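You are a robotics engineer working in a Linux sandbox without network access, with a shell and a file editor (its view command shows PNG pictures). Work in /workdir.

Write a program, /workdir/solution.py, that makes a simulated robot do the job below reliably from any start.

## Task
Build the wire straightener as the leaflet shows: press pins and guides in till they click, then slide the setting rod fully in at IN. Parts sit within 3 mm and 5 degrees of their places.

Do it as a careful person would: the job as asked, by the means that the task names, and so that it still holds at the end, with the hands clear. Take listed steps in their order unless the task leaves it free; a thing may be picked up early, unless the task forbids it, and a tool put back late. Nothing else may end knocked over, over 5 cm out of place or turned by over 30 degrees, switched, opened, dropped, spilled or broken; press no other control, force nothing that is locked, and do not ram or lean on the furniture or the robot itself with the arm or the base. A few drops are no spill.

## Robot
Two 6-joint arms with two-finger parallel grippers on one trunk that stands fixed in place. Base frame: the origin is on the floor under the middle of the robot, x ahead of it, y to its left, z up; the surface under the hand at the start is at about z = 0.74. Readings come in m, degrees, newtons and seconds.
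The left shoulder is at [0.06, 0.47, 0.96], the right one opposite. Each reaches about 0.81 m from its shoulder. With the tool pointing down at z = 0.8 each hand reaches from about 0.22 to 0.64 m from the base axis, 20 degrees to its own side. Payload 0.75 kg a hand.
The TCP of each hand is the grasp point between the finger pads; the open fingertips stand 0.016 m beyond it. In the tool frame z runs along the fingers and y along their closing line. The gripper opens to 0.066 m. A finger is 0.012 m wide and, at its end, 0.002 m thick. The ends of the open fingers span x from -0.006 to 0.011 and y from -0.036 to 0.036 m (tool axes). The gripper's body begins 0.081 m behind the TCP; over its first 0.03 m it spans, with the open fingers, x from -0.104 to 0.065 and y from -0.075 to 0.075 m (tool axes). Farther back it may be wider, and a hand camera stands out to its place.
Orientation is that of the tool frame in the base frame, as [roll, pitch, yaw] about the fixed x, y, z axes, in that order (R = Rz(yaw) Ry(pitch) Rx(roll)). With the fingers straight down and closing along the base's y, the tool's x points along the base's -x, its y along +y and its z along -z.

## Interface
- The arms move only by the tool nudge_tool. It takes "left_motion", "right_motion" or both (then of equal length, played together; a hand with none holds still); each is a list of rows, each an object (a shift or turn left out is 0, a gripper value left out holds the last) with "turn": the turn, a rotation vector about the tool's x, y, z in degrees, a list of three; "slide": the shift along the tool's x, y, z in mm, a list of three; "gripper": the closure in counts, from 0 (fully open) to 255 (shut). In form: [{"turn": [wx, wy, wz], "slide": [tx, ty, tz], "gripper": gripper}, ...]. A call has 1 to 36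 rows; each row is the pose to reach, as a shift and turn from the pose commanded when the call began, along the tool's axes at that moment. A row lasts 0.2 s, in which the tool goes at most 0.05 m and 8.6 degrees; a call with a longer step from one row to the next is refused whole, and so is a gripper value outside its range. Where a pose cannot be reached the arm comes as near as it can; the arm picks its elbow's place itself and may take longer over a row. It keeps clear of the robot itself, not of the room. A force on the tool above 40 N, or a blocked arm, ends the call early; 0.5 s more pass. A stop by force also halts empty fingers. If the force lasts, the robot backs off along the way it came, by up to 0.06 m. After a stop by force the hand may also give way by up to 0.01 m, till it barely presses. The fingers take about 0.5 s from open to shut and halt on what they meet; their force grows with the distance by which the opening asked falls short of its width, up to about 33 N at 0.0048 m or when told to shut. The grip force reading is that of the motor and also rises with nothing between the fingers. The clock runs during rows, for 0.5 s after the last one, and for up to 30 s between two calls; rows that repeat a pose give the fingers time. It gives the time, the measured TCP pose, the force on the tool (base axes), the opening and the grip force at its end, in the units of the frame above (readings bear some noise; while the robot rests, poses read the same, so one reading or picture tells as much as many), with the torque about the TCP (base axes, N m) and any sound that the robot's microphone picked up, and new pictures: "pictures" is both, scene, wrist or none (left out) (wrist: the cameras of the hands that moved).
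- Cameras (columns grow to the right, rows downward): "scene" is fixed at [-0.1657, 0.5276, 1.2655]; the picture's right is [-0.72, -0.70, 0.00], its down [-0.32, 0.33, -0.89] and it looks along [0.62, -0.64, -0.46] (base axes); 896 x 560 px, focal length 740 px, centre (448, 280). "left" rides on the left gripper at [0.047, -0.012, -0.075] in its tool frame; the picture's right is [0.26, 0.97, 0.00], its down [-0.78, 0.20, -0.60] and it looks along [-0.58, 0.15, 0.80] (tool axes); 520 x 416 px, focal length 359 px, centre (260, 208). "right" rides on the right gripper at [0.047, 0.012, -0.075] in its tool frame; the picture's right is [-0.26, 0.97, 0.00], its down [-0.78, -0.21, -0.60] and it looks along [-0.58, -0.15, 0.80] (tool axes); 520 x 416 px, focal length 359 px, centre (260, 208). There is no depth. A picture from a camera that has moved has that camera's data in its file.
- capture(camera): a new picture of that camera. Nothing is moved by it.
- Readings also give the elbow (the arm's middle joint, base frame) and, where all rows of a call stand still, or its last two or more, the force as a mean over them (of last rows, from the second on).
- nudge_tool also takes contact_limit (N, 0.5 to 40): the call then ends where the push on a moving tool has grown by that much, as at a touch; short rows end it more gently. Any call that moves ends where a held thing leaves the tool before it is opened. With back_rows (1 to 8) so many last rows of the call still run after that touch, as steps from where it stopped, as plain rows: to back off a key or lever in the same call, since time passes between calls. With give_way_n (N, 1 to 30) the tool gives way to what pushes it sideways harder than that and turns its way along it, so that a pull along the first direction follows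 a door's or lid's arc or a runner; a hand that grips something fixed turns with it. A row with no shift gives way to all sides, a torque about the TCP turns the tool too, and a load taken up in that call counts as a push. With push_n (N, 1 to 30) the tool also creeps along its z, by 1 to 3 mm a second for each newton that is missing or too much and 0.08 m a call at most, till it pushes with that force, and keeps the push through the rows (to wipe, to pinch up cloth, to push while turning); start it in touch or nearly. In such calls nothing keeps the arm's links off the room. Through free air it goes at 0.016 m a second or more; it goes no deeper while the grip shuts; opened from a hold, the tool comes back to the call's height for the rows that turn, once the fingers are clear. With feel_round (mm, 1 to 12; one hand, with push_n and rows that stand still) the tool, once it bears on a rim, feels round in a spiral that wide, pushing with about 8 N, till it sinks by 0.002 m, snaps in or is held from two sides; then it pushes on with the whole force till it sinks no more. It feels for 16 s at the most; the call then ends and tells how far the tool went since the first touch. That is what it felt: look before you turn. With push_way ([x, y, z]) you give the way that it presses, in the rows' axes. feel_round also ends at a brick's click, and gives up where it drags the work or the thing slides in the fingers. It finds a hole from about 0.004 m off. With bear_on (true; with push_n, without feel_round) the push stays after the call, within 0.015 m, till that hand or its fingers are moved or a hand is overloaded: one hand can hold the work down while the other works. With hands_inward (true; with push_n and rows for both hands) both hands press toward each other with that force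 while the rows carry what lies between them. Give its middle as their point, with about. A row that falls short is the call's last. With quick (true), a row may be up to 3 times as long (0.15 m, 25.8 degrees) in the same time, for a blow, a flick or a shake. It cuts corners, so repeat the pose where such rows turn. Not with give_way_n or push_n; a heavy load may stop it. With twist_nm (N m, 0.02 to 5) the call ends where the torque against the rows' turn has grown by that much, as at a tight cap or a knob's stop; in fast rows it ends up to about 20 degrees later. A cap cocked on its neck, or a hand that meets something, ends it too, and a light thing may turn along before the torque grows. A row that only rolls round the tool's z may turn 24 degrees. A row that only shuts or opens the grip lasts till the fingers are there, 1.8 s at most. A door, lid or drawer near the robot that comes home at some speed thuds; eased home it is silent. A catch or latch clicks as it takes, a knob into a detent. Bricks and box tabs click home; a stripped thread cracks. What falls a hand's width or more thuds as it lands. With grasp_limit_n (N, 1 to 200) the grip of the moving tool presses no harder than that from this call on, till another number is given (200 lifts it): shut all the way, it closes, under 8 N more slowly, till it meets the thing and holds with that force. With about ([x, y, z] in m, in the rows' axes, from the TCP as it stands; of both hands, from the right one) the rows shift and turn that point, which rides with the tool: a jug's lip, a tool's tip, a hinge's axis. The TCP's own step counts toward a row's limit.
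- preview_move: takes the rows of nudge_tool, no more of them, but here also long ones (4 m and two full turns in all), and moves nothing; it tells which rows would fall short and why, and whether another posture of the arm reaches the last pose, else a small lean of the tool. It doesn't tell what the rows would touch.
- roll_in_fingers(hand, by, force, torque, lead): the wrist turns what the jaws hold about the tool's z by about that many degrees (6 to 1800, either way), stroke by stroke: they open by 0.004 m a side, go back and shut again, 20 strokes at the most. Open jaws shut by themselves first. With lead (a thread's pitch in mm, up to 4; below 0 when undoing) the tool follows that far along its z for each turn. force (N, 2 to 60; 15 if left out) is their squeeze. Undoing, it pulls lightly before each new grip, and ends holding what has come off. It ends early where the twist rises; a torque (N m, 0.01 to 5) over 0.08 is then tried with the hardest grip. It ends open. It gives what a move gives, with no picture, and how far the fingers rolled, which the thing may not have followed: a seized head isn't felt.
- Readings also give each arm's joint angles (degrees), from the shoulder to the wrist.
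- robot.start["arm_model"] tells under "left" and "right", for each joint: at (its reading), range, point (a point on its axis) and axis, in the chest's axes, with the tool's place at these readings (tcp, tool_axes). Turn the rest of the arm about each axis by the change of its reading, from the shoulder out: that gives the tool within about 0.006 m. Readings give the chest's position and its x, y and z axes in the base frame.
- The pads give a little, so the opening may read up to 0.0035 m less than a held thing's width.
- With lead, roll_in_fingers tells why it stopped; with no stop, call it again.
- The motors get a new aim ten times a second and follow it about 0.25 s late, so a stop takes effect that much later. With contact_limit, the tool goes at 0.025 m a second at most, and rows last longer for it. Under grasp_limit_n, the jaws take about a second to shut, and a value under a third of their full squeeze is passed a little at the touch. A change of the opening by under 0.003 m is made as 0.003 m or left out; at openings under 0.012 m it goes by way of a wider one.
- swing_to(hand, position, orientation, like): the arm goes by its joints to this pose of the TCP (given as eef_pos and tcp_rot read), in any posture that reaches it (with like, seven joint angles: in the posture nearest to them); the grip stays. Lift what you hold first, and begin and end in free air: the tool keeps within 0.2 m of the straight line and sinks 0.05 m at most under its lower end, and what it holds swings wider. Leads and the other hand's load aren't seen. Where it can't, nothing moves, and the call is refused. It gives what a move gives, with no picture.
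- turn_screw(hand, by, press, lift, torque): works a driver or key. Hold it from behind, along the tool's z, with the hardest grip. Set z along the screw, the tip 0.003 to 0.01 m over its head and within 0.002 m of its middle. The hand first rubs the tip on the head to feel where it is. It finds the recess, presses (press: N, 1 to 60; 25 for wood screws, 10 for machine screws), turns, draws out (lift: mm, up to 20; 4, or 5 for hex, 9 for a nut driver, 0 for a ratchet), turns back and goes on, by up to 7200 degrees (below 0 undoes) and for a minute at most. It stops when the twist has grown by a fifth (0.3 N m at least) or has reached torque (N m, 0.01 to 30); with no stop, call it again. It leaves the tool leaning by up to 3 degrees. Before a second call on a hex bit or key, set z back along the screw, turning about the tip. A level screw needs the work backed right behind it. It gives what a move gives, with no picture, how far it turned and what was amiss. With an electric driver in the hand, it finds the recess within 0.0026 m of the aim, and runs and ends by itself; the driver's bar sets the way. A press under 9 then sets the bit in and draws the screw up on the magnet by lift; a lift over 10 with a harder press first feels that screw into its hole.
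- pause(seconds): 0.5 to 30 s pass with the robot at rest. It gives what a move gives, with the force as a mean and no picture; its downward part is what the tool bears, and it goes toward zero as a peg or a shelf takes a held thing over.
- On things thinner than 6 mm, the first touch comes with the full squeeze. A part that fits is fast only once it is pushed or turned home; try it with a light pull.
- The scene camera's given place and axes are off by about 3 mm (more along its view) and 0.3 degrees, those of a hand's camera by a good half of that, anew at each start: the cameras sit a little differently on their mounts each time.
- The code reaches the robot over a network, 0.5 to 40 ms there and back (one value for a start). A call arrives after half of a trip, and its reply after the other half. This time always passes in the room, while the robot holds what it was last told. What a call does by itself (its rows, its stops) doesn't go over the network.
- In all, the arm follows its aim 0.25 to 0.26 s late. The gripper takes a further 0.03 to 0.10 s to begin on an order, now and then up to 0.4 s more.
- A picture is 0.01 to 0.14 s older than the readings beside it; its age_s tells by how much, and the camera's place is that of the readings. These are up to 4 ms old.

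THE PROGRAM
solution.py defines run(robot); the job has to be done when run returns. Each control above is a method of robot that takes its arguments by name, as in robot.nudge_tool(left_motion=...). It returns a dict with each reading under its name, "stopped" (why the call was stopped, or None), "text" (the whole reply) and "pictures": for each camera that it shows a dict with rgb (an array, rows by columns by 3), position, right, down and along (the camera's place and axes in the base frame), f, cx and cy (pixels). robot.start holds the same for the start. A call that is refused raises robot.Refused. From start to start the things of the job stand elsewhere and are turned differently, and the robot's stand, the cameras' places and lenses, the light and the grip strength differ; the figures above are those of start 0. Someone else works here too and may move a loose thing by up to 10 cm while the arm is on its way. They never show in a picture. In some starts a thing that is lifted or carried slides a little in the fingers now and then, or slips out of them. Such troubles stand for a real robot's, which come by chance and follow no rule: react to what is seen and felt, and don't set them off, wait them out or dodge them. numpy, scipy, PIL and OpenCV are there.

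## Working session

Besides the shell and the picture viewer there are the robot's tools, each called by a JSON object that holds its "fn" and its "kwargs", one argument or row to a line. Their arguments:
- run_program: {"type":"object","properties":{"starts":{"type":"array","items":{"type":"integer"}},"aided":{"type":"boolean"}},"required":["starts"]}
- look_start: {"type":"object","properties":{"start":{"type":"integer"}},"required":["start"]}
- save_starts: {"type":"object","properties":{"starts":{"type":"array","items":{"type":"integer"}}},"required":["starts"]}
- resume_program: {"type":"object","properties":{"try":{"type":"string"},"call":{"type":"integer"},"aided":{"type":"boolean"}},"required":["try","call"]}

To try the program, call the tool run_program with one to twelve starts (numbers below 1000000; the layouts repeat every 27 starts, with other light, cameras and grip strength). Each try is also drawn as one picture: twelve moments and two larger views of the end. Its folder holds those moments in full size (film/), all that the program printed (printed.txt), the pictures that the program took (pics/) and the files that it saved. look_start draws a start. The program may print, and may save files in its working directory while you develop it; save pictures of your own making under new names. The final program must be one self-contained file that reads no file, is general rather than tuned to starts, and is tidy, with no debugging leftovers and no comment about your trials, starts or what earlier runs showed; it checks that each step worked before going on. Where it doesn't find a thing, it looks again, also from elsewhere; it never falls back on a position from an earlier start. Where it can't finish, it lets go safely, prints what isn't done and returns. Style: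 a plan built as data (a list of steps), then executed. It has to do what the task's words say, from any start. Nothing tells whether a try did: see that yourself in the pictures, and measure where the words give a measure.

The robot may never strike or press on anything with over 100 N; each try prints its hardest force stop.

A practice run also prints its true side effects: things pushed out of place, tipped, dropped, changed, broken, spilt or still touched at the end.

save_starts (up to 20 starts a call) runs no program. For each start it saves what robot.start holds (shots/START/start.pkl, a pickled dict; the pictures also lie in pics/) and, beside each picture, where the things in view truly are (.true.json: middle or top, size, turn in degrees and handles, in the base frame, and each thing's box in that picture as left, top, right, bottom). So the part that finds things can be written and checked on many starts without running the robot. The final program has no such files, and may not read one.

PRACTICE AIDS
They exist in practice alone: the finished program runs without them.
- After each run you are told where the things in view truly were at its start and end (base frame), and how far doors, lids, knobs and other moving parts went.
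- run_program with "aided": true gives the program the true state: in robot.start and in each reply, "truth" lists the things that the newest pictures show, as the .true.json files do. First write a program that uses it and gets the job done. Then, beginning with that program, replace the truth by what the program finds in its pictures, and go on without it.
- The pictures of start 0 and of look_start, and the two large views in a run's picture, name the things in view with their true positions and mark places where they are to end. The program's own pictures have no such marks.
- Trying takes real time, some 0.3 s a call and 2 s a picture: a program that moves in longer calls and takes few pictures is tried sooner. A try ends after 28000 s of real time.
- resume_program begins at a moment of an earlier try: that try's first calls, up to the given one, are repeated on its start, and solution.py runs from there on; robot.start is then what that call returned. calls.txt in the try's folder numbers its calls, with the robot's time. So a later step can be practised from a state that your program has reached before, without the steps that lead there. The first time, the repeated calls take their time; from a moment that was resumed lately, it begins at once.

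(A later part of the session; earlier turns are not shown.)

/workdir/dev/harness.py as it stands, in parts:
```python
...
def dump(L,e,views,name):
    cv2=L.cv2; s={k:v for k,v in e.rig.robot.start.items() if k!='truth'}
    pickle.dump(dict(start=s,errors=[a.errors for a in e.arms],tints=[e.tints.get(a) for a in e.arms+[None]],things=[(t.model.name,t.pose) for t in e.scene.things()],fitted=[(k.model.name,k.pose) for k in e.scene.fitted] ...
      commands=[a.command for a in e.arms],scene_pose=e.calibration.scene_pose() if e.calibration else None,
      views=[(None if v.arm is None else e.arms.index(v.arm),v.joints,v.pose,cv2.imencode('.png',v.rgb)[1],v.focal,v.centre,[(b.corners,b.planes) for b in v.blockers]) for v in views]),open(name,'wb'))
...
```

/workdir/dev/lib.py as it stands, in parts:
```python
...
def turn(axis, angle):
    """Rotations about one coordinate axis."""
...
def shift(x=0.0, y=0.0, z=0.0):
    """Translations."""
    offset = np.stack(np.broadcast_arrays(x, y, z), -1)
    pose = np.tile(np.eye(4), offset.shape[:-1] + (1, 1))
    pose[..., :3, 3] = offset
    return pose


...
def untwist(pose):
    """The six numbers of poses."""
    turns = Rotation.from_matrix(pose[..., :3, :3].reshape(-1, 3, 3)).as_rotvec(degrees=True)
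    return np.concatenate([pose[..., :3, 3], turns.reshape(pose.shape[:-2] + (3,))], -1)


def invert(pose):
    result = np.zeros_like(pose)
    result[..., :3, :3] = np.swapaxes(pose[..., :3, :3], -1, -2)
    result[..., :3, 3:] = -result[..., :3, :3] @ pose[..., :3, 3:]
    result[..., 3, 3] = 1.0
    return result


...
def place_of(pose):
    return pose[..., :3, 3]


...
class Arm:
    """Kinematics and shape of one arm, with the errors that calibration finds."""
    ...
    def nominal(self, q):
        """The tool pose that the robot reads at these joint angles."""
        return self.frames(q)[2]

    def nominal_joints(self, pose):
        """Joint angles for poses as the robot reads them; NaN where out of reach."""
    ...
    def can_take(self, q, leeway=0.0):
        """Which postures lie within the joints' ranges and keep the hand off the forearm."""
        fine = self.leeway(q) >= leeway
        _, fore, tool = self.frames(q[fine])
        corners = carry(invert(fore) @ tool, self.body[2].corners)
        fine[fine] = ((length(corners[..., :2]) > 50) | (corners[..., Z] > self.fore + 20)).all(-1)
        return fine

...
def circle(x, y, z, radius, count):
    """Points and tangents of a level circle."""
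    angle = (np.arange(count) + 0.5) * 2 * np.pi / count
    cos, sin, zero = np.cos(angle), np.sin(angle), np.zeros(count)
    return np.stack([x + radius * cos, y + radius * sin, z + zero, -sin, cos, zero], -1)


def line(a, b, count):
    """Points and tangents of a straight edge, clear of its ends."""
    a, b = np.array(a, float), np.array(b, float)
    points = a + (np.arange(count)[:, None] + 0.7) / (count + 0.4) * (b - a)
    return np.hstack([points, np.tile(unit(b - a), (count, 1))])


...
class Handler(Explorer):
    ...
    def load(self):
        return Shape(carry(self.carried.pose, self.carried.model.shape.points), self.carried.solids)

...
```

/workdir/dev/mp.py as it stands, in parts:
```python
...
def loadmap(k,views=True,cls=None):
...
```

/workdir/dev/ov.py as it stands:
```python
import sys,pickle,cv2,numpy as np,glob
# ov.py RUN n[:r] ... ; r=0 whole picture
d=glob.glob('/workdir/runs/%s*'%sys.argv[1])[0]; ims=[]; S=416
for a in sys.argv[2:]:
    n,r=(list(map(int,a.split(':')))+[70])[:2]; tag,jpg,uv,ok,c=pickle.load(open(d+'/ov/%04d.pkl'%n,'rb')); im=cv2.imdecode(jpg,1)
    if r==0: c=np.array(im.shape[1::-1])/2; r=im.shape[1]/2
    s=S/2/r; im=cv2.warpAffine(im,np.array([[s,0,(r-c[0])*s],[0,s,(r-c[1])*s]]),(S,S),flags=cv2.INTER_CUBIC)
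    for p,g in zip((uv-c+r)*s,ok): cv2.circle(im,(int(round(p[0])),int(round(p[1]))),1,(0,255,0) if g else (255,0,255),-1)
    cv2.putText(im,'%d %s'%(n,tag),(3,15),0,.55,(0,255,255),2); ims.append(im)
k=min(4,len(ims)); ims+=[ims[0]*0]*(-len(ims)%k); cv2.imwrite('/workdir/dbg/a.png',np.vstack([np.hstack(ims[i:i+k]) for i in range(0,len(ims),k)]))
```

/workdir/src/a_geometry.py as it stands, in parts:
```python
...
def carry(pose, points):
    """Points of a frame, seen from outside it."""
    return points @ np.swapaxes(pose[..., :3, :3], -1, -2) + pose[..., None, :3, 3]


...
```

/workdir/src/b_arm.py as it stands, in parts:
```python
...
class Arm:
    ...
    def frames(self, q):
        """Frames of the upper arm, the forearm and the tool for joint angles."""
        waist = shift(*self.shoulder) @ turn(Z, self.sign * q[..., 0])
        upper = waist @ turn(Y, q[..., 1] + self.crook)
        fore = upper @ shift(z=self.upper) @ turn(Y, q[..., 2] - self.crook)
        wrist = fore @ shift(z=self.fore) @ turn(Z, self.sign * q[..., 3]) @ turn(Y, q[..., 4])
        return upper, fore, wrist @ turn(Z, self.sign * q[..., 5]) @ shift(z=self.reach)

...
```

```bash
cd /workdir/runs; grep  "^[A-Z]\|LANDED\|SEEN\|CHECK\|gripped\|\[[a-zA-Z]\|Error\|Setback" 013_start6/log.txt | cut -c1-130
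```

```text
MAP missing [0, 0, 0, 0, 0] bed [542.2  43.3 762. ] -89.99
MOVE bush [50.  17.2] left [483.4 103.4 749.7] final worth 18.0 tilt 40
  gripped 15.1 of 16.0 from 36.0 [-0.7  0.2  0.3]
  LANDED bush (0, 0) False [-0.1  0.2 -1.8] tilt 40
  SEEN [-0.8  0.7 -1.8]
  LANDED bush (0, 0) True [-0.6 -0.2 -2.7] tilt 41
  SEEN [-0.7  0.5 -2.2]
  CHECK bush [-0.2  0.2 -0.7 -0.4 -1.  -0. ] 0.62 69
DONE bush -0.70 0
MOVE bush [ 0.  17.2] left [430.3 140.1 750.2] final worth 18.8 tilt 30
  gripped 15.1 of 16.0 from 30.0 [-0.   1.  -0.7]
  LANDED bush (0, 0) True [-0.2  0.8 -4.1] tilt 28
  SEEN [ 4.1 -3.3 -6.7]
  LANDED bush (0, 0) True [-0.2  0.3 -4. ] tilt 25
  SEEN [ 1.9 -1.2 -5.2]
  LANDED bush (1.2, 0) True [-0.5  1.6 -4.3] tilt 18
  SEEN [ 1.4 -0.9 -4.9]
  CHECK bush [-0.1  0.2 -0.3 -0.  -1.3 -0. ] 0.72 68
DONE bush -0.33 0
MOVE bush [-50.   17.2] left [414.4 327.3 750. ] final worth 19.3 tilt 15
  gripped 15.1 of 16.0 from 32.0 [-0.2 -0.3 -0.4]
  LANDED bush (0, 0) True [ 1.  -0.4 -2.7] tilt 14
  SEEN [ 0.6  0.2 -2. ]
  CHECK bush [ 0.1  0.2 -0.5 -0.1  0.2 -0. ] 0.72 53
DONE bush -0.51 0
MOVE bush [ 25.  -17.2] left [351.4 328.2 750. ] final worth 19.0 tilt 25
  gripped 15.1 of 16.0 from 28.0 [-0.1  2.1  0.2]
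  LANDED bush (0, 0) False [ 1.2 -0.1 -0.8] tilt 22
  SEEN [ 1.  -0.1  0.1]
  LANDED bush (0, 0) False [ 0.  -0.1 -2.5] tilt 22
  SEEN [ 0.2  0.2 -2.1]
  LANDED bush (1.2, 0) False [ 0.6  0.5 -2.1] tilt 22
  SEEN [-0.4  0.7 -1.8]
  LANDED bush (-1.2, 0) False [0.1 0.4 0.3] tilt 20
  SEEN [ 1.4 -0.3 -0.1]
  LANDED bush (0, 1.2) True [ 1.   1.6 -3. ] tilt 16
  SEEN [ 0.7  0.2 -2.9]
  CHECK bush [-0.4 -0.  -1.1  0.  -0.4  0. ] 0.70 54
DONE bush -1.10 0
MOVE bush [-25.  -17.2] left [544.9 328.3 747.2] final worth 15.5 tilt 60
  gripped 15.1 of 16.0 from 32.0 [-0.9  2.1  0. ]
  LANDED bush (0, 0) False [-0.9  0.7 -1.7] tilt 30
  SEEN [-0.8  0.3 -1.2]
  LANDED bush (0, 0) False [-1.6  1.3 -0.5] tilt 30
  SEEN [-2.   1.8  0.1]
  LANDED bush (1.2, 0) True [-0.5  0.6 -2.9] tilt 30
  SEEN [-0.1 -1.6 -3.1]
  CHECK bush [ 0.1  0.4 -0.6  0.   0.9 -0. ] 0.67 66
DONE bush -0.61 0
MOVE roller [50.  17.2] left [562.4 241.8 763.7] final worth 14.5 tilt 41
  gripped 33.2 of 34.0 from 50.0 [ 0.8 -0.3  0.1]
  LANDED roller (0, 0) False [-0.3 -0.1 -1. ] tilt 40
  SEEN [-0.3  0.3 -0.9]
  LANDED roller (0, 0) True [-1.2  1.  -5.7] tilt 40
  SEEN [-1.2  1.2 -5.2]
  CHECK roller [-0.1 -0.1  0.8  0.2 -1.6  0. ] 0.81 79
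DONE roller 0.84 0
MOVE roller [ 0.  17.2] left [505.4 179.1 763.4] final worth 15.4 tilt 29
  gripped 32.9 of 34.0 from 54.0 [-1.3 -1.  -0.5]
  LANDED roller (0, 0) False [-2.1  0.5 -0.7] tilt 31
  SEEN [-2.2  0.7 -0.4]
  LANDED roller (0, 0) False [ 0.  -0.3 -2.2] tilt 30
  SEEN [-0.1  0.2 -1.9]
  LANDED roller (1.2, 0) True [-1.6  2.2 -5. ] tilt 30
  SEEN [-0.9  1.4 -4.9]
  CHECK roller [-0.  -0.1  0.   1.1 -1.6  0. ] 0.78 78
DONE roller 0.01 0
MOVE roller [-50.   17.2] left [636.  204.  763.5] final worth 15.0 tilt 21
  gripped 32.7 of 34.0 from 54.0 [-0.5 -0.6  1. ]
  LANDED roller (0, 0) False [ 0.1  0.5 -0.3] tilt 19
  SEEN [ 0.3  0.4 -0.3]
  LANDED roller (0, 0) False [0.4 0.7 0.2] tilt 19
  SEEN [0.4 0.7 0.3]
  LANDED roller (1.2, 0) False [0.4 1.1 0.8] tilt 19
  SEEN [0.3 2.3 1. ]
  LANDED roller (-1.2, 0) False [-0.2  1.3  0. ] tilt 19
  SEEN [0.3 0.1 0. ]
  LANDED roller (0, 1.2) False [ 1.5  0.1 -0.5] tilt 19
  SEEN [ 0.5  0.1 -0.3]
  LANDED roller (0, -1.2) False [-0.9  1.1  0.8] tilt 19
  SEEN [0.4 1.5 1. ]
  LANDED roller (2, 1) False [1.5 0.2 0.9] tilt 19
  SEEN [-0.6  1.6  1.1]
  LANDED roller (-2, -1) True [-1.8  2.6 -4.7] tilt 19
  SEEN [ 0.1  1.1 -4.6]
  CHECK roller [-0.  -0.4  0.5 -0.3 -0.3  0. ] 0.79 71
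DONE roller 0.46 0
MOVE roller [ 25.  -17.2] left [636.2 324.  747.3] final worth 14.2 tilt 29
  gripped 33.2 of 34.0 from 54.0 [-0.9  0.3  0.8]
  LANDED roller (0, 0) False [-0.1  0.8 -0.6] tilt 27
  SEEN [ 0.3  0.8 -0.5]
  LANDED roller (0, 0) False [-0.2  0.8 -0.5] tilt 27
  SEEN [-0.1  0.8 -0.2]
  LANDED roller (1.2, 0) False [-0.5  0.8  1. ] tilt 28
  SEEN [-1.6  1.1  1.2]
  LANDED roller (-1.2, 0) True [-2.   1.  -4.1] tilt 29
  SEEN [-0.7  0.8 -3.9]
  CHECK roller [-0.6  0.   1.1  0.4 -1.  -0. ] 0.85 67
DONE roller 1.13 0
MOVE roller [-25.  -17.2] left [632.3 118.2 747.3] final worth 13.1 tilt 34
  gripped 33.2 of 34.0 from 54.0 [-1.3  0.2  0.9]
  LANDED roller (0, 0) False [-0.3  0.4 -0.7] tilt 35
  SEEN [-0.3  0.5 -0.4]
  LANDED roller (0, 0) True [-1.7  1.3 -5.1] tilt 35
  SEEN [-1.5  1.3 -5.1]
  LANDED roller (1.2, 0) False [ 0.4 -0.   1. ] tilt 35
  SEEN [-0.5  0.2  1. ]
  LANDED roller (-1.2, 0) False [-0.8 -1.3 -0.2] tilt 35
  SEEN [ 0.4 -1.3 -0.2]
  LANDED roller (0, 1.2) False [ 1.  -1.4 -1.3] tilt 35
  SEEN [ 1.  -2.5 -1.1]
  LANDED roller (0, -1.2) False [ 0.1 -2.2  0.1] tilt 35
  SEEN [ 0.4 -0.6  0.3]
  LANDED roller (2, 1) False [ 1.3 -0.2  0.7] tilt 35
  SEEN [-0.7 -0.7  0.7]
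  LANDED roller (-2, -1) False [-1.3 -3.3 -1.7] tilt 35
  SEEN [ 0.9 -2.6 -1.2]
SETBACK the roller does not go in
Traceback (most recent call last):
lib.Setback: the roller does not go in
END cpu 71 sim 854 calls 683
```

```bash
cd /workdir/runs; sed -n '75,80p' 013_start13/calls.txt | cut -c1-420; awk '/MOVE roller \[-50/,/DONE/' 013_start6/log.txt | grep -v "aim\|track" | cut -c1-100 | tr '\n' '|' | sed 's/|      #/ #/g' | tr '|' '\n' | head -48
```

```text
75 158.7 s nudge_tool
76 161.0 s nudge_tool
77 163.2 s nudge_tool
78 165.1 s nudge_tool
79 166.0 s nudge_tool
80 166.9 s nudge_tool
MOVE roller [-50.   17.2] left [636.  204.  763.5] final worth 15.0 tilt 21
  refit roller [0.4 0.7 0.3] 0.77 72 #119 c388
    settle [-0.5 -0.6  1. ]
  gripped 32.7 of 34.0 from 54.0 [-0.5 -0.6  1. ]
  gauge [ 0.1 -0.2  0.6 -0.3  0.3 -0.1] 0.74 68 #120 c394
  gauge [ 0.  -0.1  0.1  0.2  0.6  0.1] 0.72 68 #121 c396
  bed [ 0.2  0.2 -0.4 -0.1 -0.6  0.3] 0.68 199 #122 c396
  gauge [ 0.1 -0.   0.   0.2  0.3  0.1] 0.73 68 #123 c397
  bed [ 0.1  0.1 -0.7  0.  -0.5  0.3] 0.69 183 #124 c397
    sink 4.2 lag -0.60 [3.9, -2.8, 0.5]
    sink 3.2 lag -0.37 [5.1, -3.4, 1.1]
    sink 2.7 lag -0.19 [-3.2, 1.0, 2.2]
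    sink 2.7 lag 0.02 [-0.7, 0.1, 4.1]
    sink 2.4 lag 0.26 [-7.5, 4.3, 4.0]
    sink 2.3 lag 0.54 [-4.3, 1.7, 6.0]
  LANDED roller (0, 0) False [ 0.1  0.5 -0.3] tilt 19
  gauge [-0.  -0.  -0.   0.1 -0.1  0. ] 0.79 68 #125 c405
  bed [-0.  -0.  -0.6  0.  -0.5  0.4] 0.69 200 #126 c405
  SEEN [ 0.3  0.4 -0.3]
  gauge [ 0.1 -0.1 -0.   0.2  0.2  0.1] 0.74 69 #127 c407
  bed [ 0.   0.  -1.   0.1 -0.5  0.3] 0.69 193 #128 c407
    sink 4.6 lag -0.67 [0.4, -0.8, 1.4]
    sink 4.6 lag -0.44 [2.9, -1.4, 1.5]
    sink 4.0 lag -0.14 [-9.6, 7.2, 1.7]
    sink 3.9 lag 0.00 [-0.8, 0.6, 2.5]
    sink 3.4 lag 0.22 [-0.2, 1.1, 4.5]
    sink 2.8 lag 0.45 [-7.4, 5.6, 5.5]
  LANDED roller (0, 0) False [0.4 0.7 0.2] tilt 19
  gauge [-0.1  0.   0.   0.  -0.   0. ] 0.75 68 #129 c415
  bed [-0.1 -0.  -1.1  0.  -0.5  0.3] 0.70 191 #130 c415
  SEEN [0.4 0.7 0.3]
  gauge [ 0.1 -0.1 -0.   0.1  0.1  0. ] 0.75 68 #131 c417
  bed [ 0.   0.3 -0.6  0.  -0.6  0.4] 0.67 191 #132 c417
    sink 5.6 lag -0.09 [2.4, -1.0, 1.9]
    sink 4.6 lag 0.06 [-0.9, 0.0, 1.7]
    sink 3.4 lag 0.27 [1.3, -1.1, 4.2]
    sink 3.4 lag 0.46 [-7.8, 5.5, 6.0]
  LANDED roller (1.2, 0) False [0.4 1.1 0.8] tilt 19
  gauge [ 0.1 -0.  -0.   0.3 -0.   0.1] 0.75 69 #133 c425
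  bed [ 0.1  0.  -0.8  0.1 -0.5  0.3] 0.69 190 #134 c425
  SEEN [0.3 2.3 1. ]
  gauge [ 0.  -0.1 -0.1  0.3  0.1  0.1] 0.76 69 #135 c427
  bed [ 0.   0.1 -0.7  0.  -0.5  0.3] 0.70 186 #136 c427
    sink 3.7 lag -0.02 [3.0, -1.8, 1.9]
    sink 3.0 lag 0.19 [0.5, 0.3, 4.1]
    sink 2.6 lag 0.42 [0.3, 0.2, 4.1]
  LANDED roller (-1.2, 0) False [-0.2  1.3  0. ] tilt 19
  gauge [-0.1  0.   0.1  0.1 -0.1  0. ] 0.76 69 #137 c437
```

```bash
cd /workdir; python dev/ov.py 013_start6 125:110 126:0 123:110 124:0; cat runs/013_start13/printed.txt | head; sed -n '1,3p' runs/013_start13/calls.txt
```

```text
1 2.4 s swing_to
2 4.0 s swing_to
3 4.0 s capture
```

View /workdir/dbg/a.png

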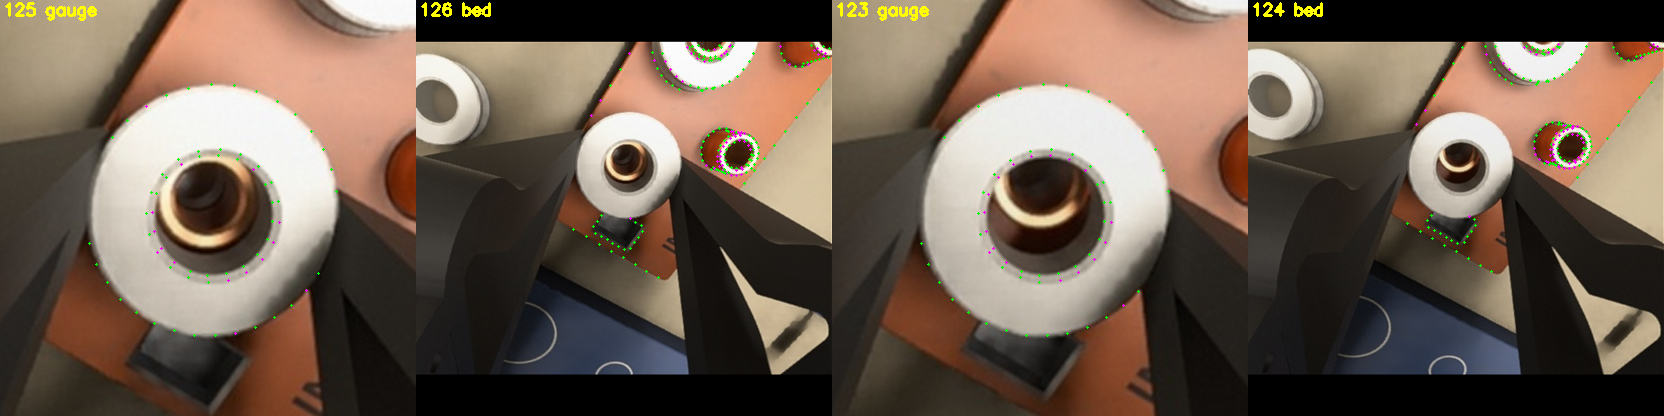

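View /workdir/runs/013_start13/film.png

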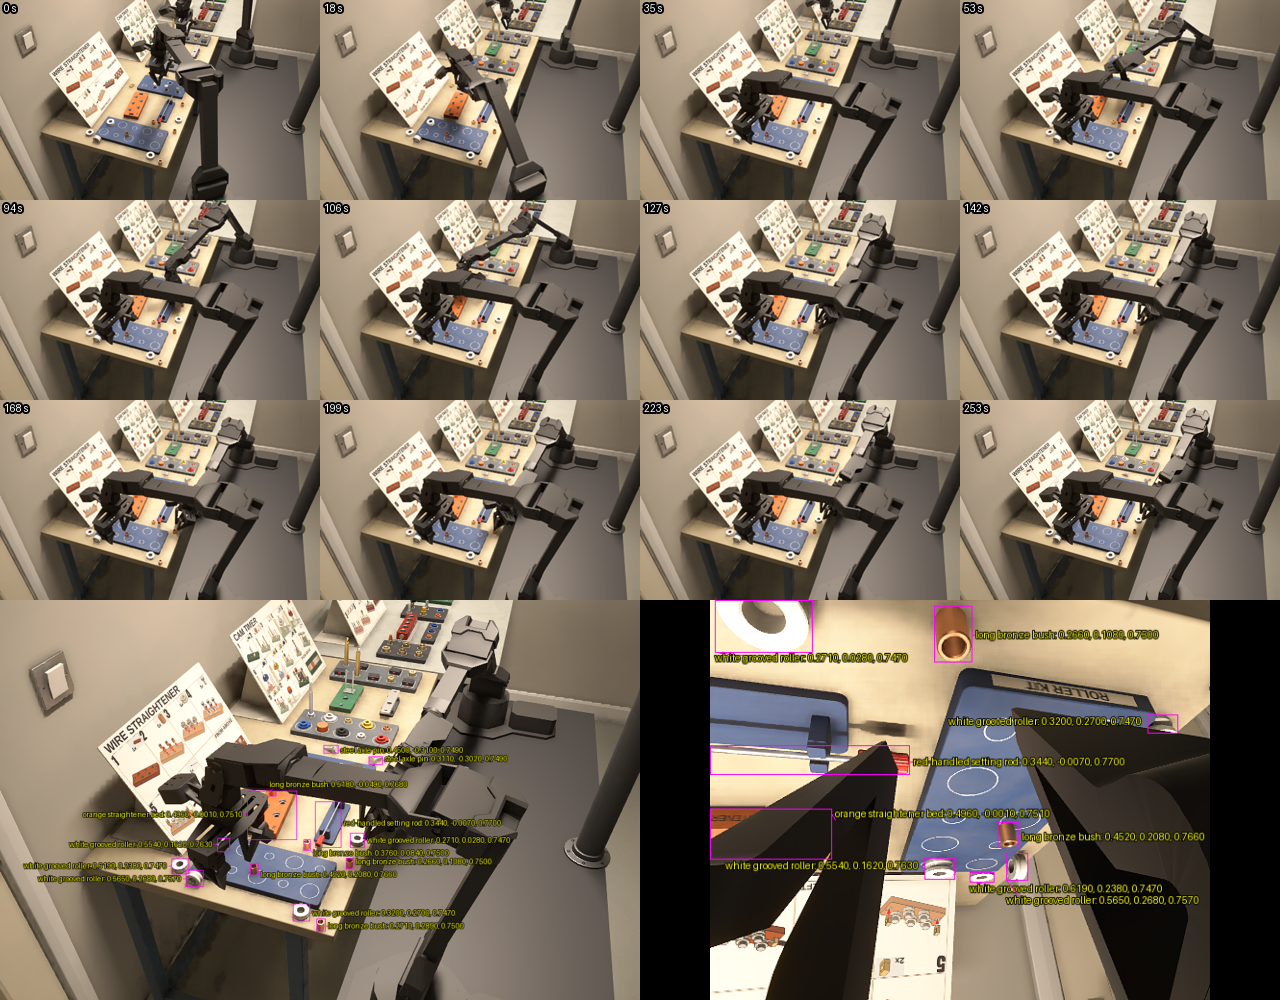

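```bash
cd /workdir/dev; cat > k5.py <<'E'
from mp import *
C=pickle.load(open('../runs/013_start13/calls.pkl','rb'))
for i,c in enumerate(C[42:56]): print(i,c[1],c[2],c[4][-1],c[5]-c[4][-1],c[7])
E
python k5.py; grep -l "short" ../runs/00[3-7]*/printed.txt ../runs/00[3-7]*/log.txt 2>/dev/null | head; grep -h "short" ../runs/00[3-7]*/*.txt | cut -c1-260 | sort | uniq -c | sort -rn | head -8
```

```text
0 hold grip [  45.1    55.62   53.09   -7.2    55.07 -146.24] [ 0.02  0.75  0.01 -0.08  0.51  0.02] [-7.3 -9.1  0.8]
1 steer follow [  45.22   52.65   53.55   -7.16   56.97 -146.36] [-0.14  2.4   0.16  0.12  0.04 -0.05] [ 6.3  6.4 -4.3]
2 steer follow [  45.77   48.1    56.08   -7.12   59.22 -146.13] [-0.24  2.66 -0.31  0.09  0.22 -0.09] [ 8.7  8.6 -3.8]
3 hold grip [  45.77   48.1    56.08   -7.12   59.22 -146.13] [-0.17  2.45  0.06 -0.13  0.17  0.1 ] [ 9.6 10.5 -2.7]
4 steer follow [ 77.24  46.96  67.48 -21.81  46.1   57.44] [-0.19  1.32 -0.32  0.34  0.21 -0.5 ] [0.8 0.7 1.2]
5 hold grip [ 77.24  46.96  67.48 -21.81  46.1   57.44] [-0.18  1.35 -0.33 -0.01  0.21 -0.16] [1.9 3.6 1.2]
6 steer follow [ 76.74  50.46  64.87 -22.05  45.71  58.32] [-0.04  0.55  0.12  0.37  0.23 -0.59] [-1.7 -9.3  3.4]
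7 steer follow [ 76.4   52.15  63.78 -22.32  45.16  58.24] [-0.07 -0.32  0.46  0.68  0.83 -0.56] [-1.5 -9.5  3.4]
8 steer follow [ 76.07  54.54  61.96 -22.58  44.31  58.11] [ 0.28 -2.34  1.64  1.06  1.91 -0.68] [ -2.3 -10.1   2.8]
9 hold grip [ 76.07  54.54  61.96 -22.58  44.31  58.11] [ 0.34 -2.3   1.61  0.57  1.69 -0.11] [0.3 0.2 2. ]
10 steer let_go [ 76.41  51.48  63.23 -22.01  45.89  58.  ] [ 0.48 -0.44  1.1   0.56  1.72 -0.12] [ 2.8 10.4 -4.7]
11 hold grip [ 76.41  51.48  63.23 -22.01  45.89  58.  ] [ 0.5  -0.45  1.07  0.94  1.87 -0.27] [ 2.  11.3 -5.2]
12 steer follow [ 77.18  47.24  64.88 -20.67  49.12  57.29] [ 0.48 -0.4   1.1   0.1   1.62  0.22] [ 2.2  9.9 -4.1]
13 steer follow [ 78.29  42.53  67.69 -20.27  51.37  57.45] [ 0.24 -0.3   0.42  1.14  2.18 -0.83] [ 1.9  8.1 -1.9]
../runs/004_start6/printed.txt
      1 {'stopped': None, 'text': 'left hand would fall short: row 1 (row 1: the arm is stretched; short by 0.16 m and 0.0 degrees; no clear posture reaches the last pose from here)', 'left hand would fall short': 'row 1 (row 1: the arm is stretched; short by 0.16 m a
```

```bash
cd /workdir; grep -n -A3 "refit bush \[ 0.5  0.2 -0.3" runs/013_start13/log.txt; cp solution.py dev/sol_whole.py; cat > solution.py <<'E'
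def run(robot):
    for d in (5,10,20,40):
        print(d,robot.preview_move(right_motion=[{"slide":[0,0,d]}])['text'])
    r=robot.nudge_tool(right_motion=[{"slide":[0,0,6]},{"slide":[0,0,12]}],pictures='none'); print(r['stopped'],[l for l in r['text'].split('\n') if not l.startswith('left')],[k for k in r if 'left' not in k])
E
```

```text
61:  refit bush [ 0.5  0.2 -0.3] 0.82 81
62-      #11 c50
63-    track [-0.8  1.2  1.1]
64-    track [-2.  -0.7 -5.5]
```

{"fn": "resume_program", "kwargs": {
  "try": "013_start13",
  "call": 58
}}

```text
start 13: the program ran to its end; ended at 134 s after 5 calls; force stops 0; side effects: none; picture: runs/014_start13/film.png
truly, at the start (base frame, m): orange straightener bed middle [0.496, -0.001, 0.751], turned -85.0 degrees; long bronze bush middle [0.271, 0.289, 0.75], turned -106.0 degrees; white grooved roller middle [0.32, 0.27, 0.747], turned -167.0 degrees; long bronze bush middle [0.452, 0.208, 0.766], turned 25.0 degrees; white grooved roller middle [0.619, 0.238, 0.747], turned -173.0 degrees; long bronze bush middle [0.283, -0.081, 0.75], turned 144.0 degrees; white grooved roller middle [0.554, 0.162, 0.763], turned -10.0 degrees; long bronze bush middle [0.376, 0.084, 0.75], turned 82.0 degrees; white grooved roller middle [0.271, 0.028, 0.747], turned -131.0 degrees; long bronze bush middle [0.266, 0.108, 0.75], turned 157.0 degrees; white grooved roller middle [0.565, 0.268, 0.757], turned -1.0 degrees; red-handled setting rod middle [0.344, -0.007, 0.77], turned -180.0 degrees; steel axle pin middle [0.332, -0.162, 0.764], turned 158.0 degrees; steel axle pin middle [0.311, -0.302, 0.749], turned -122.0 degrees; steel axle pin middle [0.394, -0.162, 0.764], turned 53.0 degrees; steel axle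 pin middle [0.45, -0.31, 0.749], turned -5.0 degrees
truly, at the end (base frame, m): orange straightener bed middle [0.496, -0.001, 0.751], turned -85.0 degrees; long bronze bush middle [0.271, 0.289, 0.75], turned -106.0 degrees; white grooved roller middle [0.32, 0.27, 0.747], turned -167.0 degrees; long bronze bush middle [0.452, 0.208, 0.766], turned 25.0 degrees; white grooved roller middle [0.619, 0.238, 0.747], turned -173.0 degrees; long bronze bush middle [0.518, -0.049, 0.768], turned -43.0 degrees; white grooved roller middle [0.554, 0.162, 0.763], turned -10.0 degrees; long bronze bush middle [0.376, 0.084, 0.75], turned 82.0 degrees; white grooved roller middle [0.271, 0.028, 0.747], turned -131.0 degrees; long bronze bush middle [0.266, 0.108, 0.75], turned 157.0 degrees; white grooved roller middle [0.565, 0.268, 0.757], turned -1.0 degrees; red-handled setting rod middle [0.344, -0.007, 0.77], turned -180.0 degrees; steel axle pin middle [0.311, -0.302, 0.749], turned -122.0 degrees; steel axle pin middle [0.45, -0.31, 0.749], turned -5.0 degrees; blue kit board middle [0.345, -0.015, 0.756], turned -90.0 degrees; blue kit board middle [0.44, 0.185, 0.748], turned -90.0 degrees
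5 every row is in reach
10 every row is in reach
20 every row is in reach
40 right hand would fall short: row 1 (row 1: the arm would meet the robot's body; short by 0.007 m and 0.0 degrees; another posture of the arm reaches the last pose)
None ['time_s: 134.2', 'right_eef_pos: [0.2519, 0.1095, 0.7954]', 'right_tcp_rot: [177.2, 24.9, -149.4]', 'right_ft_force: [-2.2, -8.1, 2.3]', 'right_ft_torque: [-0.15, -0.05, -0.09]', 'right_gripper_width: 0.0', 'right_finger_force: 24.9', 'right_joint angles: [76.7, 51.0, 0.0, 63.8, -21.4, 47.5, 57.6]', 'right_elbow: [0.122, -0.207, 1.102]', "right joints allow a turn about the tool's z of: [110.0, -230.0]", 'chest position: [0.0001, -0.0001, 0.9599]', 'chest axes: [[1.0, 0.0, 0.0], [0.0, 1.0, 0.0], [0.0, 0.0, 1.0]]'] ['stopped', 'text', 'time_s', 'right_eef_pos', 'right_tcp_rot', 'right_ft_force', 'right_ft_torque', 'right_gripper_width', 'right_finger_force', 'right_joint angles', 'right_elbow', "right joints allow a turn about the tool's z of", 'chest position', 'chest axes', 'pictures']
```

```bash
cd /workdir; cat > solution.py <<'E'
import sys; sys.path.insert(0,'/workdir/dev')
from lib import *
import pickle
def run(robot):
    st=pickle.load(open('/workdir/runs/013_start13/map.pkl','rb'))['start']
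    a=Arm('right',st); rng=np.random.default_rng(0)
    r=robot.nudge_tool(right_motion=[{"slide":[0,0,20]},{"slide":[0,0,40]}],pictures='none'); print(r['stopped'],[l for l in r['text'].split('\n') if not l.startswith(('left','chest','right_'))])
    q0=np.array([60,30,80,0,60,0.]); T0=a.nominal(q0)
    robot.nudge_tool(right_motion=[{"slide":[0,0,-40]}],pictures='none')
    robot.swing_to(hand='right',position=(place_of(T0)/1000).tolist(),orientation=Rotation.from_matrix(T0[:3,:3]).as_euler('xyz',degrees=True).tolist(),like=np.insert(q0,2,0).tolist())
    out=[]
    while len(out)<450:
        T=shift(rng.uniform(215,360),rng.uniform(-250,250),rng.uniform(745,830))@turn(Z,rng.uniform(0,360))@turn(Y,180-rng.uniform(0,55))@turn(Z,rng.uniform(0,360))
        q=a.nominal_joints(T)
        if not a.can_take(q[None],2)[0]: continue
        P=a.nominal(q0+(q-q0)*np.linspace(0,1,7)[1:,None]); s=untwist(invert(T0)@P)
        try: t=robot.preview_move(right_motion=[{"slide":x[:3].tolist(),"turn":x[3:].tolist()} for x in s])['text']
        except robot.Refused as e: t='REF '+str(e)
        out.append((q,t))
    pickle.dump(out,open('probe.pkl','wb'))
E
```

```text
(no output)
```

{"fn": "resume_program", "kwargs": {
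  "try": "013_start13",
  "call": 58
}}

```text
start 13: the program ran to its end; ended at 140 s after 453 calls; force stops 0; side effects: none; picture: runs/015_start13/film.png
truly, at the start (base frame, m): orange straightener bed middle [0.496, -0.001, 0.751], turned -85.0 degrees; long bronze bush middle [0.271, 0.289, 0.75], turned -106.0 degrees; white grooved roller middle [0.32, 0.27, 0.747], turned -167.0 degrees; long bronze bush middle [0.452, 0.208, 0.766], turned 25.0 degrees; white grooved roller middle [0.619, 0.238, 0.747], turned -173.0 degrees; long bronze bush middle [0.283, -0.081, 0.75], turned 144.0 degrees; white grooved roller middle [0.554, 0.162, 0.763], turned -10.0 degrees; long bronze bush middle [0.376, 0.084, 0.75], turned 82.0 degrees; white grooved roller middle [0.271, 0.028, 0.747], turned -131.0 degrees; long bronze bush middle [0.266, 0.108, 0.75], turned 157.0 degrees; white grooved roller middle [0.565, 0.268, 0.757], turned -1.0 degrees; red-handled setting rod middle [0.344, -0.007, 0.77], turned -180.0 degrees; steel axle pin middle [0.332, -0.162, 0.764], turned 158.0 degrees; steel axle pin middle [0.311, -0.302, 0.749], turned -122.0 degrees; steel axle pin middle [0.394, -0.162, 0.764], turned 53.0 degrees; steel axle pin middle [0.45, -0.31, 0.749], turned -5.0 degrees
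truly, at the end (base frame, m): orange straightener bed middle [0.496, -0.001, 0.751], turned -85.0 degrees; long bronze bush middle [0.271, 0.289, 0.75], turned -106.0 degrees; white grooved roller middle [0.32, 0.27, 0.747], turned -167.0 degrees; long bronze bush middle [0.452, 0.208, 0.766], turned 25.0 degrees; white grooved roller middle [0.619, 0.238, 0.747], turned -173.0 degrees; long bronze bush middle [0.518, -0.049, 0.768], turned -43.0 degrees; white grooved roller middle [0.554, 0.162, 0.763], turned -10.0 degrees; long bronze bush middle [0.376, 0.084, 0.75], turned 82.0 degrees; white grooved roller middle [0.271, 0.028, 0.747], turned -131.0 degrees; long bronze bush middle [0.262, 0.104, 0.75], turned 160.0 degrees; white grooved roller middle [0.565, 0.268, 0.757], turned -1.0 degrees; red-handled setting rod middle [0.344, -0.007, 0.77], turned -180.0 degrees; blue kit board middle [0.345, -0.015, 0.756], turned -90.0 degrees; blue kit board middle [0.425, -0.195, 0.748], turned -90.0 degrees; blue kit board middle [0.44, 0.185, 0.748], turned -90.0 degrees; red timer cam middle [0.318, -0.388, 0.762], turned -101.0 degrees
None ['time_s: 134.2', "right hand out of reach, approached as far as the arm can: row 2 (row 2: the arm would meet the robot's body; short by 0.011 m and 0.0 degrees)", "right joints allow a turn about the tool's z of: [70.0, -30.0]"]
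```

```bash
cd /workdir/dev; cat > k6.py <<'E'
from mp import *
import re,collections
out=pickle.load(open('../runs/015_start13/probe.pkl','rb')); e,_=loadmap('../runs/013_start13/map.pkl',False); a=e.arms[1]
print(collections.Counter(re.sub(r'[\d.]+','#',t)[:130] for q,t in out).most_common(9))
Q=np.array([q for q,t in out]); body=np.array(["robot's body" in t for q,t in out]); ok=np.array(['every row' in t for q,t in out])
up,fo,T=a.frames(Q); W=place_of(T)-a.reach*T[:,:3,2]
import matplotlib
E
python k6.py 2>&1 | tail -3
```

```text
  File "/workdir/dev/k6.py", line 7, in <module>
    import matplotlib
ModuleNotFoundError: No module named 'matplotlib'
```

```bash
cd /workdir/dev; sed -i '$d' k6.py; cat >> k6.py <<'E'
print(body.sum(),ok.sum())
pts={'tcp':place_of(T),'wrist':W,'cam':carry(T,np.array([[55.,12,-85]]))[:,0],'dummy':carry(T,np.array([[-95.,0,-105]]))[:,0],'railA':carry(T,np.array([[0,75.,-95]]))[:,0],'railB':carry(T,np.array([[0,-75.,-95]]))[:,0],'fore':carry(fo,np.array([[0,0,150.]]))[:,0]}
im=np.full((520,1750,3),255,'u1')
for k,(n,P) in enumerate(pts.items()):
    cv2.putText(im,n,(250*k+5,15),0,.5,(0,0,0))
    for x in (100,150,200,250): cv2.line(im,(250*k+x-60,20),(250*k+x-60,520),(200,200,200))
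    cv2.line(im,(250*k,260),(250*k+240,260),(200,200,200))
    for p,b,o in zip(P,body,ok):
        if p[0]<305: cv2.circle(im,(int(250*k+p[0]-60),int(260-p[1]*.7)),2,(0,0,255) if b else (0,160,0) if o else (255,0,0),-1)
cv2.imwrite('../dbg/a.png',im)
for q,t,P in zip(Q[body][:14],[t for (q,t),b in zip(out,body) if b],T[body]): print(q.round(),place_of(P).round(),t[28:110])
E
python k6.py
```

```text
[('every row is in reach', 375), ("right hand would fall short: row # (row #: the arm would meet the robot's body; short by # m and # degrees; no clear posture reach", 30), ("right hand would fall short: row #, # (row #: the arm would meet the robot's body; short by # m and # degrees; no clear posture re", 22), ('right hand would fall short: row # (row #: joint # at its end (# is at the shoulder); short by # m and # degrees; another posture ', 11), ("right hand would fall short: row #, #, # (row #: the arm would meet the robot's body; short by # m and # degrees; no clear posture", 7), ("right hand would fall short: row # (row #: the arm would meet the robot's body; short by # m and # degrees; another posture of the", 2), ("right hand would fall short: row # (row #: the arm can't take that pose from this posture; short by # m and # degrees; another pos", 2), ('right hand would fall short: row #, # (row #: joint # at its end (# is at the shoulder); short by # m and # degrees; no clear post', 1)]
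61 375
[ 72.  37. 117. -86.  40. 112.] [ 307. -115.  748.]  row 6 (row 6: the arm would meet the robot's body; short by 0.01 m and 2.0 degree
[  72.   35.  116. -108.   17.    4.] [258. -39. 747.]  row 5, 6 (row 5: the arm would meet the robot's body; short by 0.02 m and 10.0 de
[ 86.  59.  54. -43.  64. 100.] [221. 116. 797.]  row 6 (row 6: the arm would meet the robot's body; short by 0.035 m and 12.0 degr
[67. 44. 86.  4. 65. 83.] [216. -67. 752.]  row 6 (row 6: the arm would meet the robot's body; short by 0.01 m and 5.0 degree
[ 67.  41.  90.  -1.  54. -51.] [241. -56. 750.]  row 6 (row 6: the arm would meet the robot's body; short by 0.016 m and 6.0 degre
[ 62.  14. 141. -36.  23.  38.] [ 229. -248.  772.]  row 5, 6 (row 5: the arm would meet the robot's body; short by 0.003 m and 0.0 de
[ 89.  52.  82. -53.  69. 116.] [217.  -8. 761.]  row 4, 5, 6 (row 4: the arm would meet the robot's body; short by 0.011 m and 6.0
[ 64.  30. 114. -18.  67. -82.] [ 236. -243.  782.]  row 6 (row 6: the arm would meet the robot's body; short by 0.041 m and 17.0 degr
[ 74.  49.  79.  -6.  30. 149.] [232.  85. 746.]  row 5, 6 (row 5: the arm would meet the robot's body; short by 0.005 m and 3.0 de
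[ 78.  32. 111. -38.  75. -25.] [ 237. -206.  808.]  row 5, 6 (row 5: the arm would meet the robot's body; short by 0.024 m and 11.0 d
[  76.   38.   98.  -29.   71. -116.] [ 237. -137.  784.]  row 6 (row 6: the arm would meet the robot's body; short by 0.013 m and 15.0 degr
[ 57.  19. 136. -67.  24. -22.] [ 302. -236.  774.]  row 6 (row 6: the arm would meet the robot's body; short by 0.014 m and 5.0 degre
[ 82.  55.  73. -70.  51. -59.] [286.  86. 777.]  row 5, 6 (row 5: the arm would meet the robot's body; short by 0.032 m and 24.0 d
[ 81.  62.  52. -40.  50.   5.] [257. 145. 768.]  row 5, 6 (row 5: the arm would meet the robot's body; short by 0.014 m and 3.0 de
```

View /workdir/dbg/a.png

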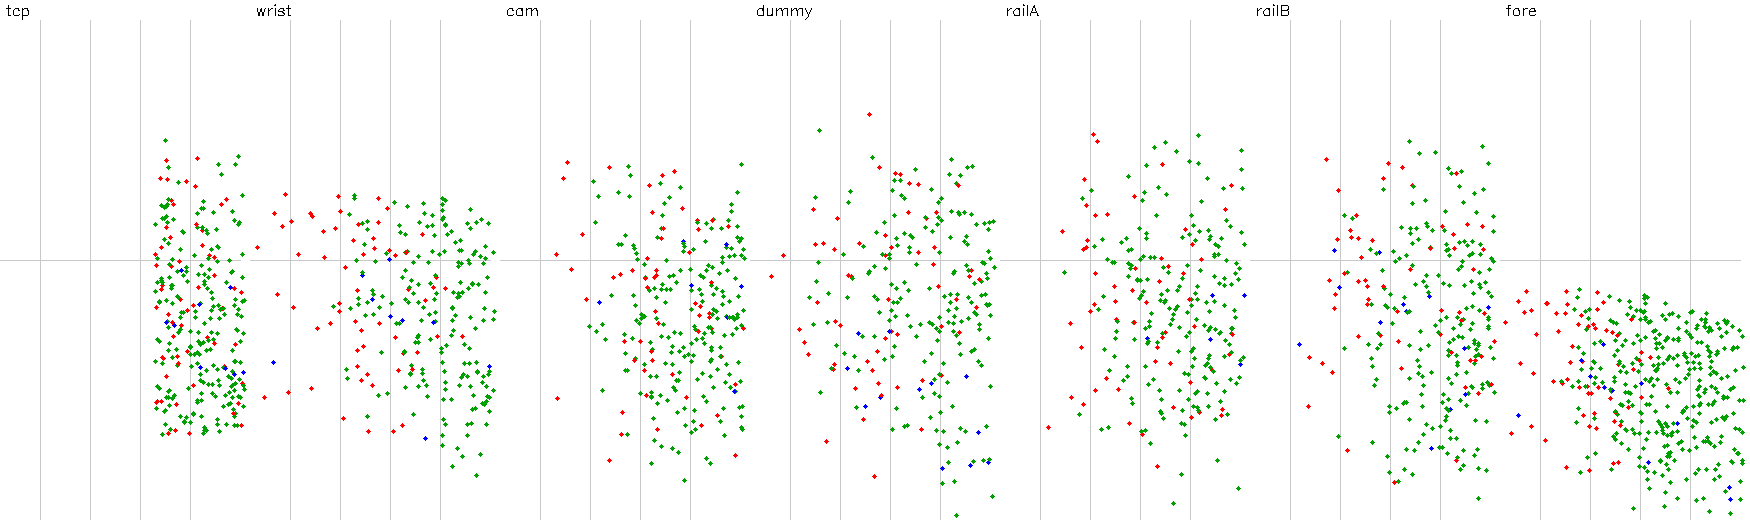

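```bash
cd /workdir/dev; cat > k7.py <<'E'
from mp import *
out=pickle.load(open('../runs/015_start13/probe.pkl','rb')); e,_=loadmap('../runs/013_start13/map.pkl',False); a=e.arms[1]
Q=np.array([q for q,t in out]+[[76.4,52.15,63.78,-22.3,45.2,58.2]]); body=np.array(["robot's body" in t for q,t in out]+[True]); ok=np.array(['every row' in t for q,t in out]+[False])
up,fo,T=a.frames(Q); P=carry(T,np.vstack([a.body_shape.points,a.body[3].corners]))
R=[]
for x0 in range(100,260,5):
  for z0 in range(780,1000,10):
    d=np.maximum(P[...,0]-x0,P[...,2]-z0).min(1); R.append(((d[body]>0).sum()*2+(d[ok]<0).sum(),(d[body]>0).sum(),(d[ok]<0).sum(),x0,z0))
print(np.array(sorted(R)[:8]))
for r in sorted(R,key=lambda r:r[1]*8+r[2])[:3]: print(np.array(r))
_,_,_,x0,z0=sorted(R)[0]; D=np.maximum(P[...,0]-x0,P[...,2]-z0); d=D.min(1)
for i in np.flatnonzero(body&(d>0)): print('miss',Q[i].round(),d[i].round(),P[i,D[i].argmin()].round())
for i in np.flatnonzero(ok&(d<0)): print('false',Q[i].round(),d[i].round(),P[i,D[i].argmin()].round())
E
python k7.py
```

```text
[[ 18   1  16 170 850]
 [ 18   3  12 170 840]
 [ 19   2  15 190 830]
 [ 20   4  12 185 830]
 [ 20   8   4 165 840]
 [ 21   3  15 175 840]
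 [ 21   5  11 165 850]
 [ 21   7   7 180 830]]
[ 18   1  16 170 850]
[ 25   1  23 175 850]
[ 19   2  15 190 830]
miss [ 72.  37. 117. -86.  40. 112.] 10.0 [180. -77. 785.]
false [ 79.  65.  48. -37.  79.  51.] -9.0 [161. 106. 796.]
false [  68.   36.   97.    1.   46. -132.] -4.0 [ 146. -113.  846.]
false [ 74.  60.  51.  -1.  68. -98.] -19.0 [124.  65. 831.]
false [  64.   31.  111.   -1.   38. -138.] -10.0 [ 133. -132.  840.]
false [ 69.  44.  80.  -4.  57. -13.] -5.0 [165. -26. 840.]
false [ 77.  50.  70. -36.  93.  20.] -1.0 [169. -36. 833.]
false [ 71.  54.  62.  -3.  86. -10.] -13.0 [157.  44. 832.]
false [ 78.  28. 105. -35.  65.  99.] -1.0 [161. -82. 849.]
false [ 77.  46.  78. -27.  27. 101.] -8.0 [150.  80. 842.]
false [ 63.  24. 119.  12.  29.  58.] -2.0 [ 168. -125.  844.]
false [ 71.  39.  89.  -6.  51. -92.] -0.0 [125. -29. 850.]
false [ 62.  20. 126. -23.  27. -71.] -8.0 [ 148. -154.  842.]
false [ 79.  50.  63. -25.  32. -31.] -4.0 [166.  80. 836.]
false [ 74.  29. 106. -42.  52. -23.] -2.0 [ 168. -113.  835.]
false [ 76.  37.  91. -36.  71.  -6.] -3.0 [167. -46. 834.]
false [  74.   49.   69.   -5.   73. -158.] -3.0 [133.  32. 847.]
```

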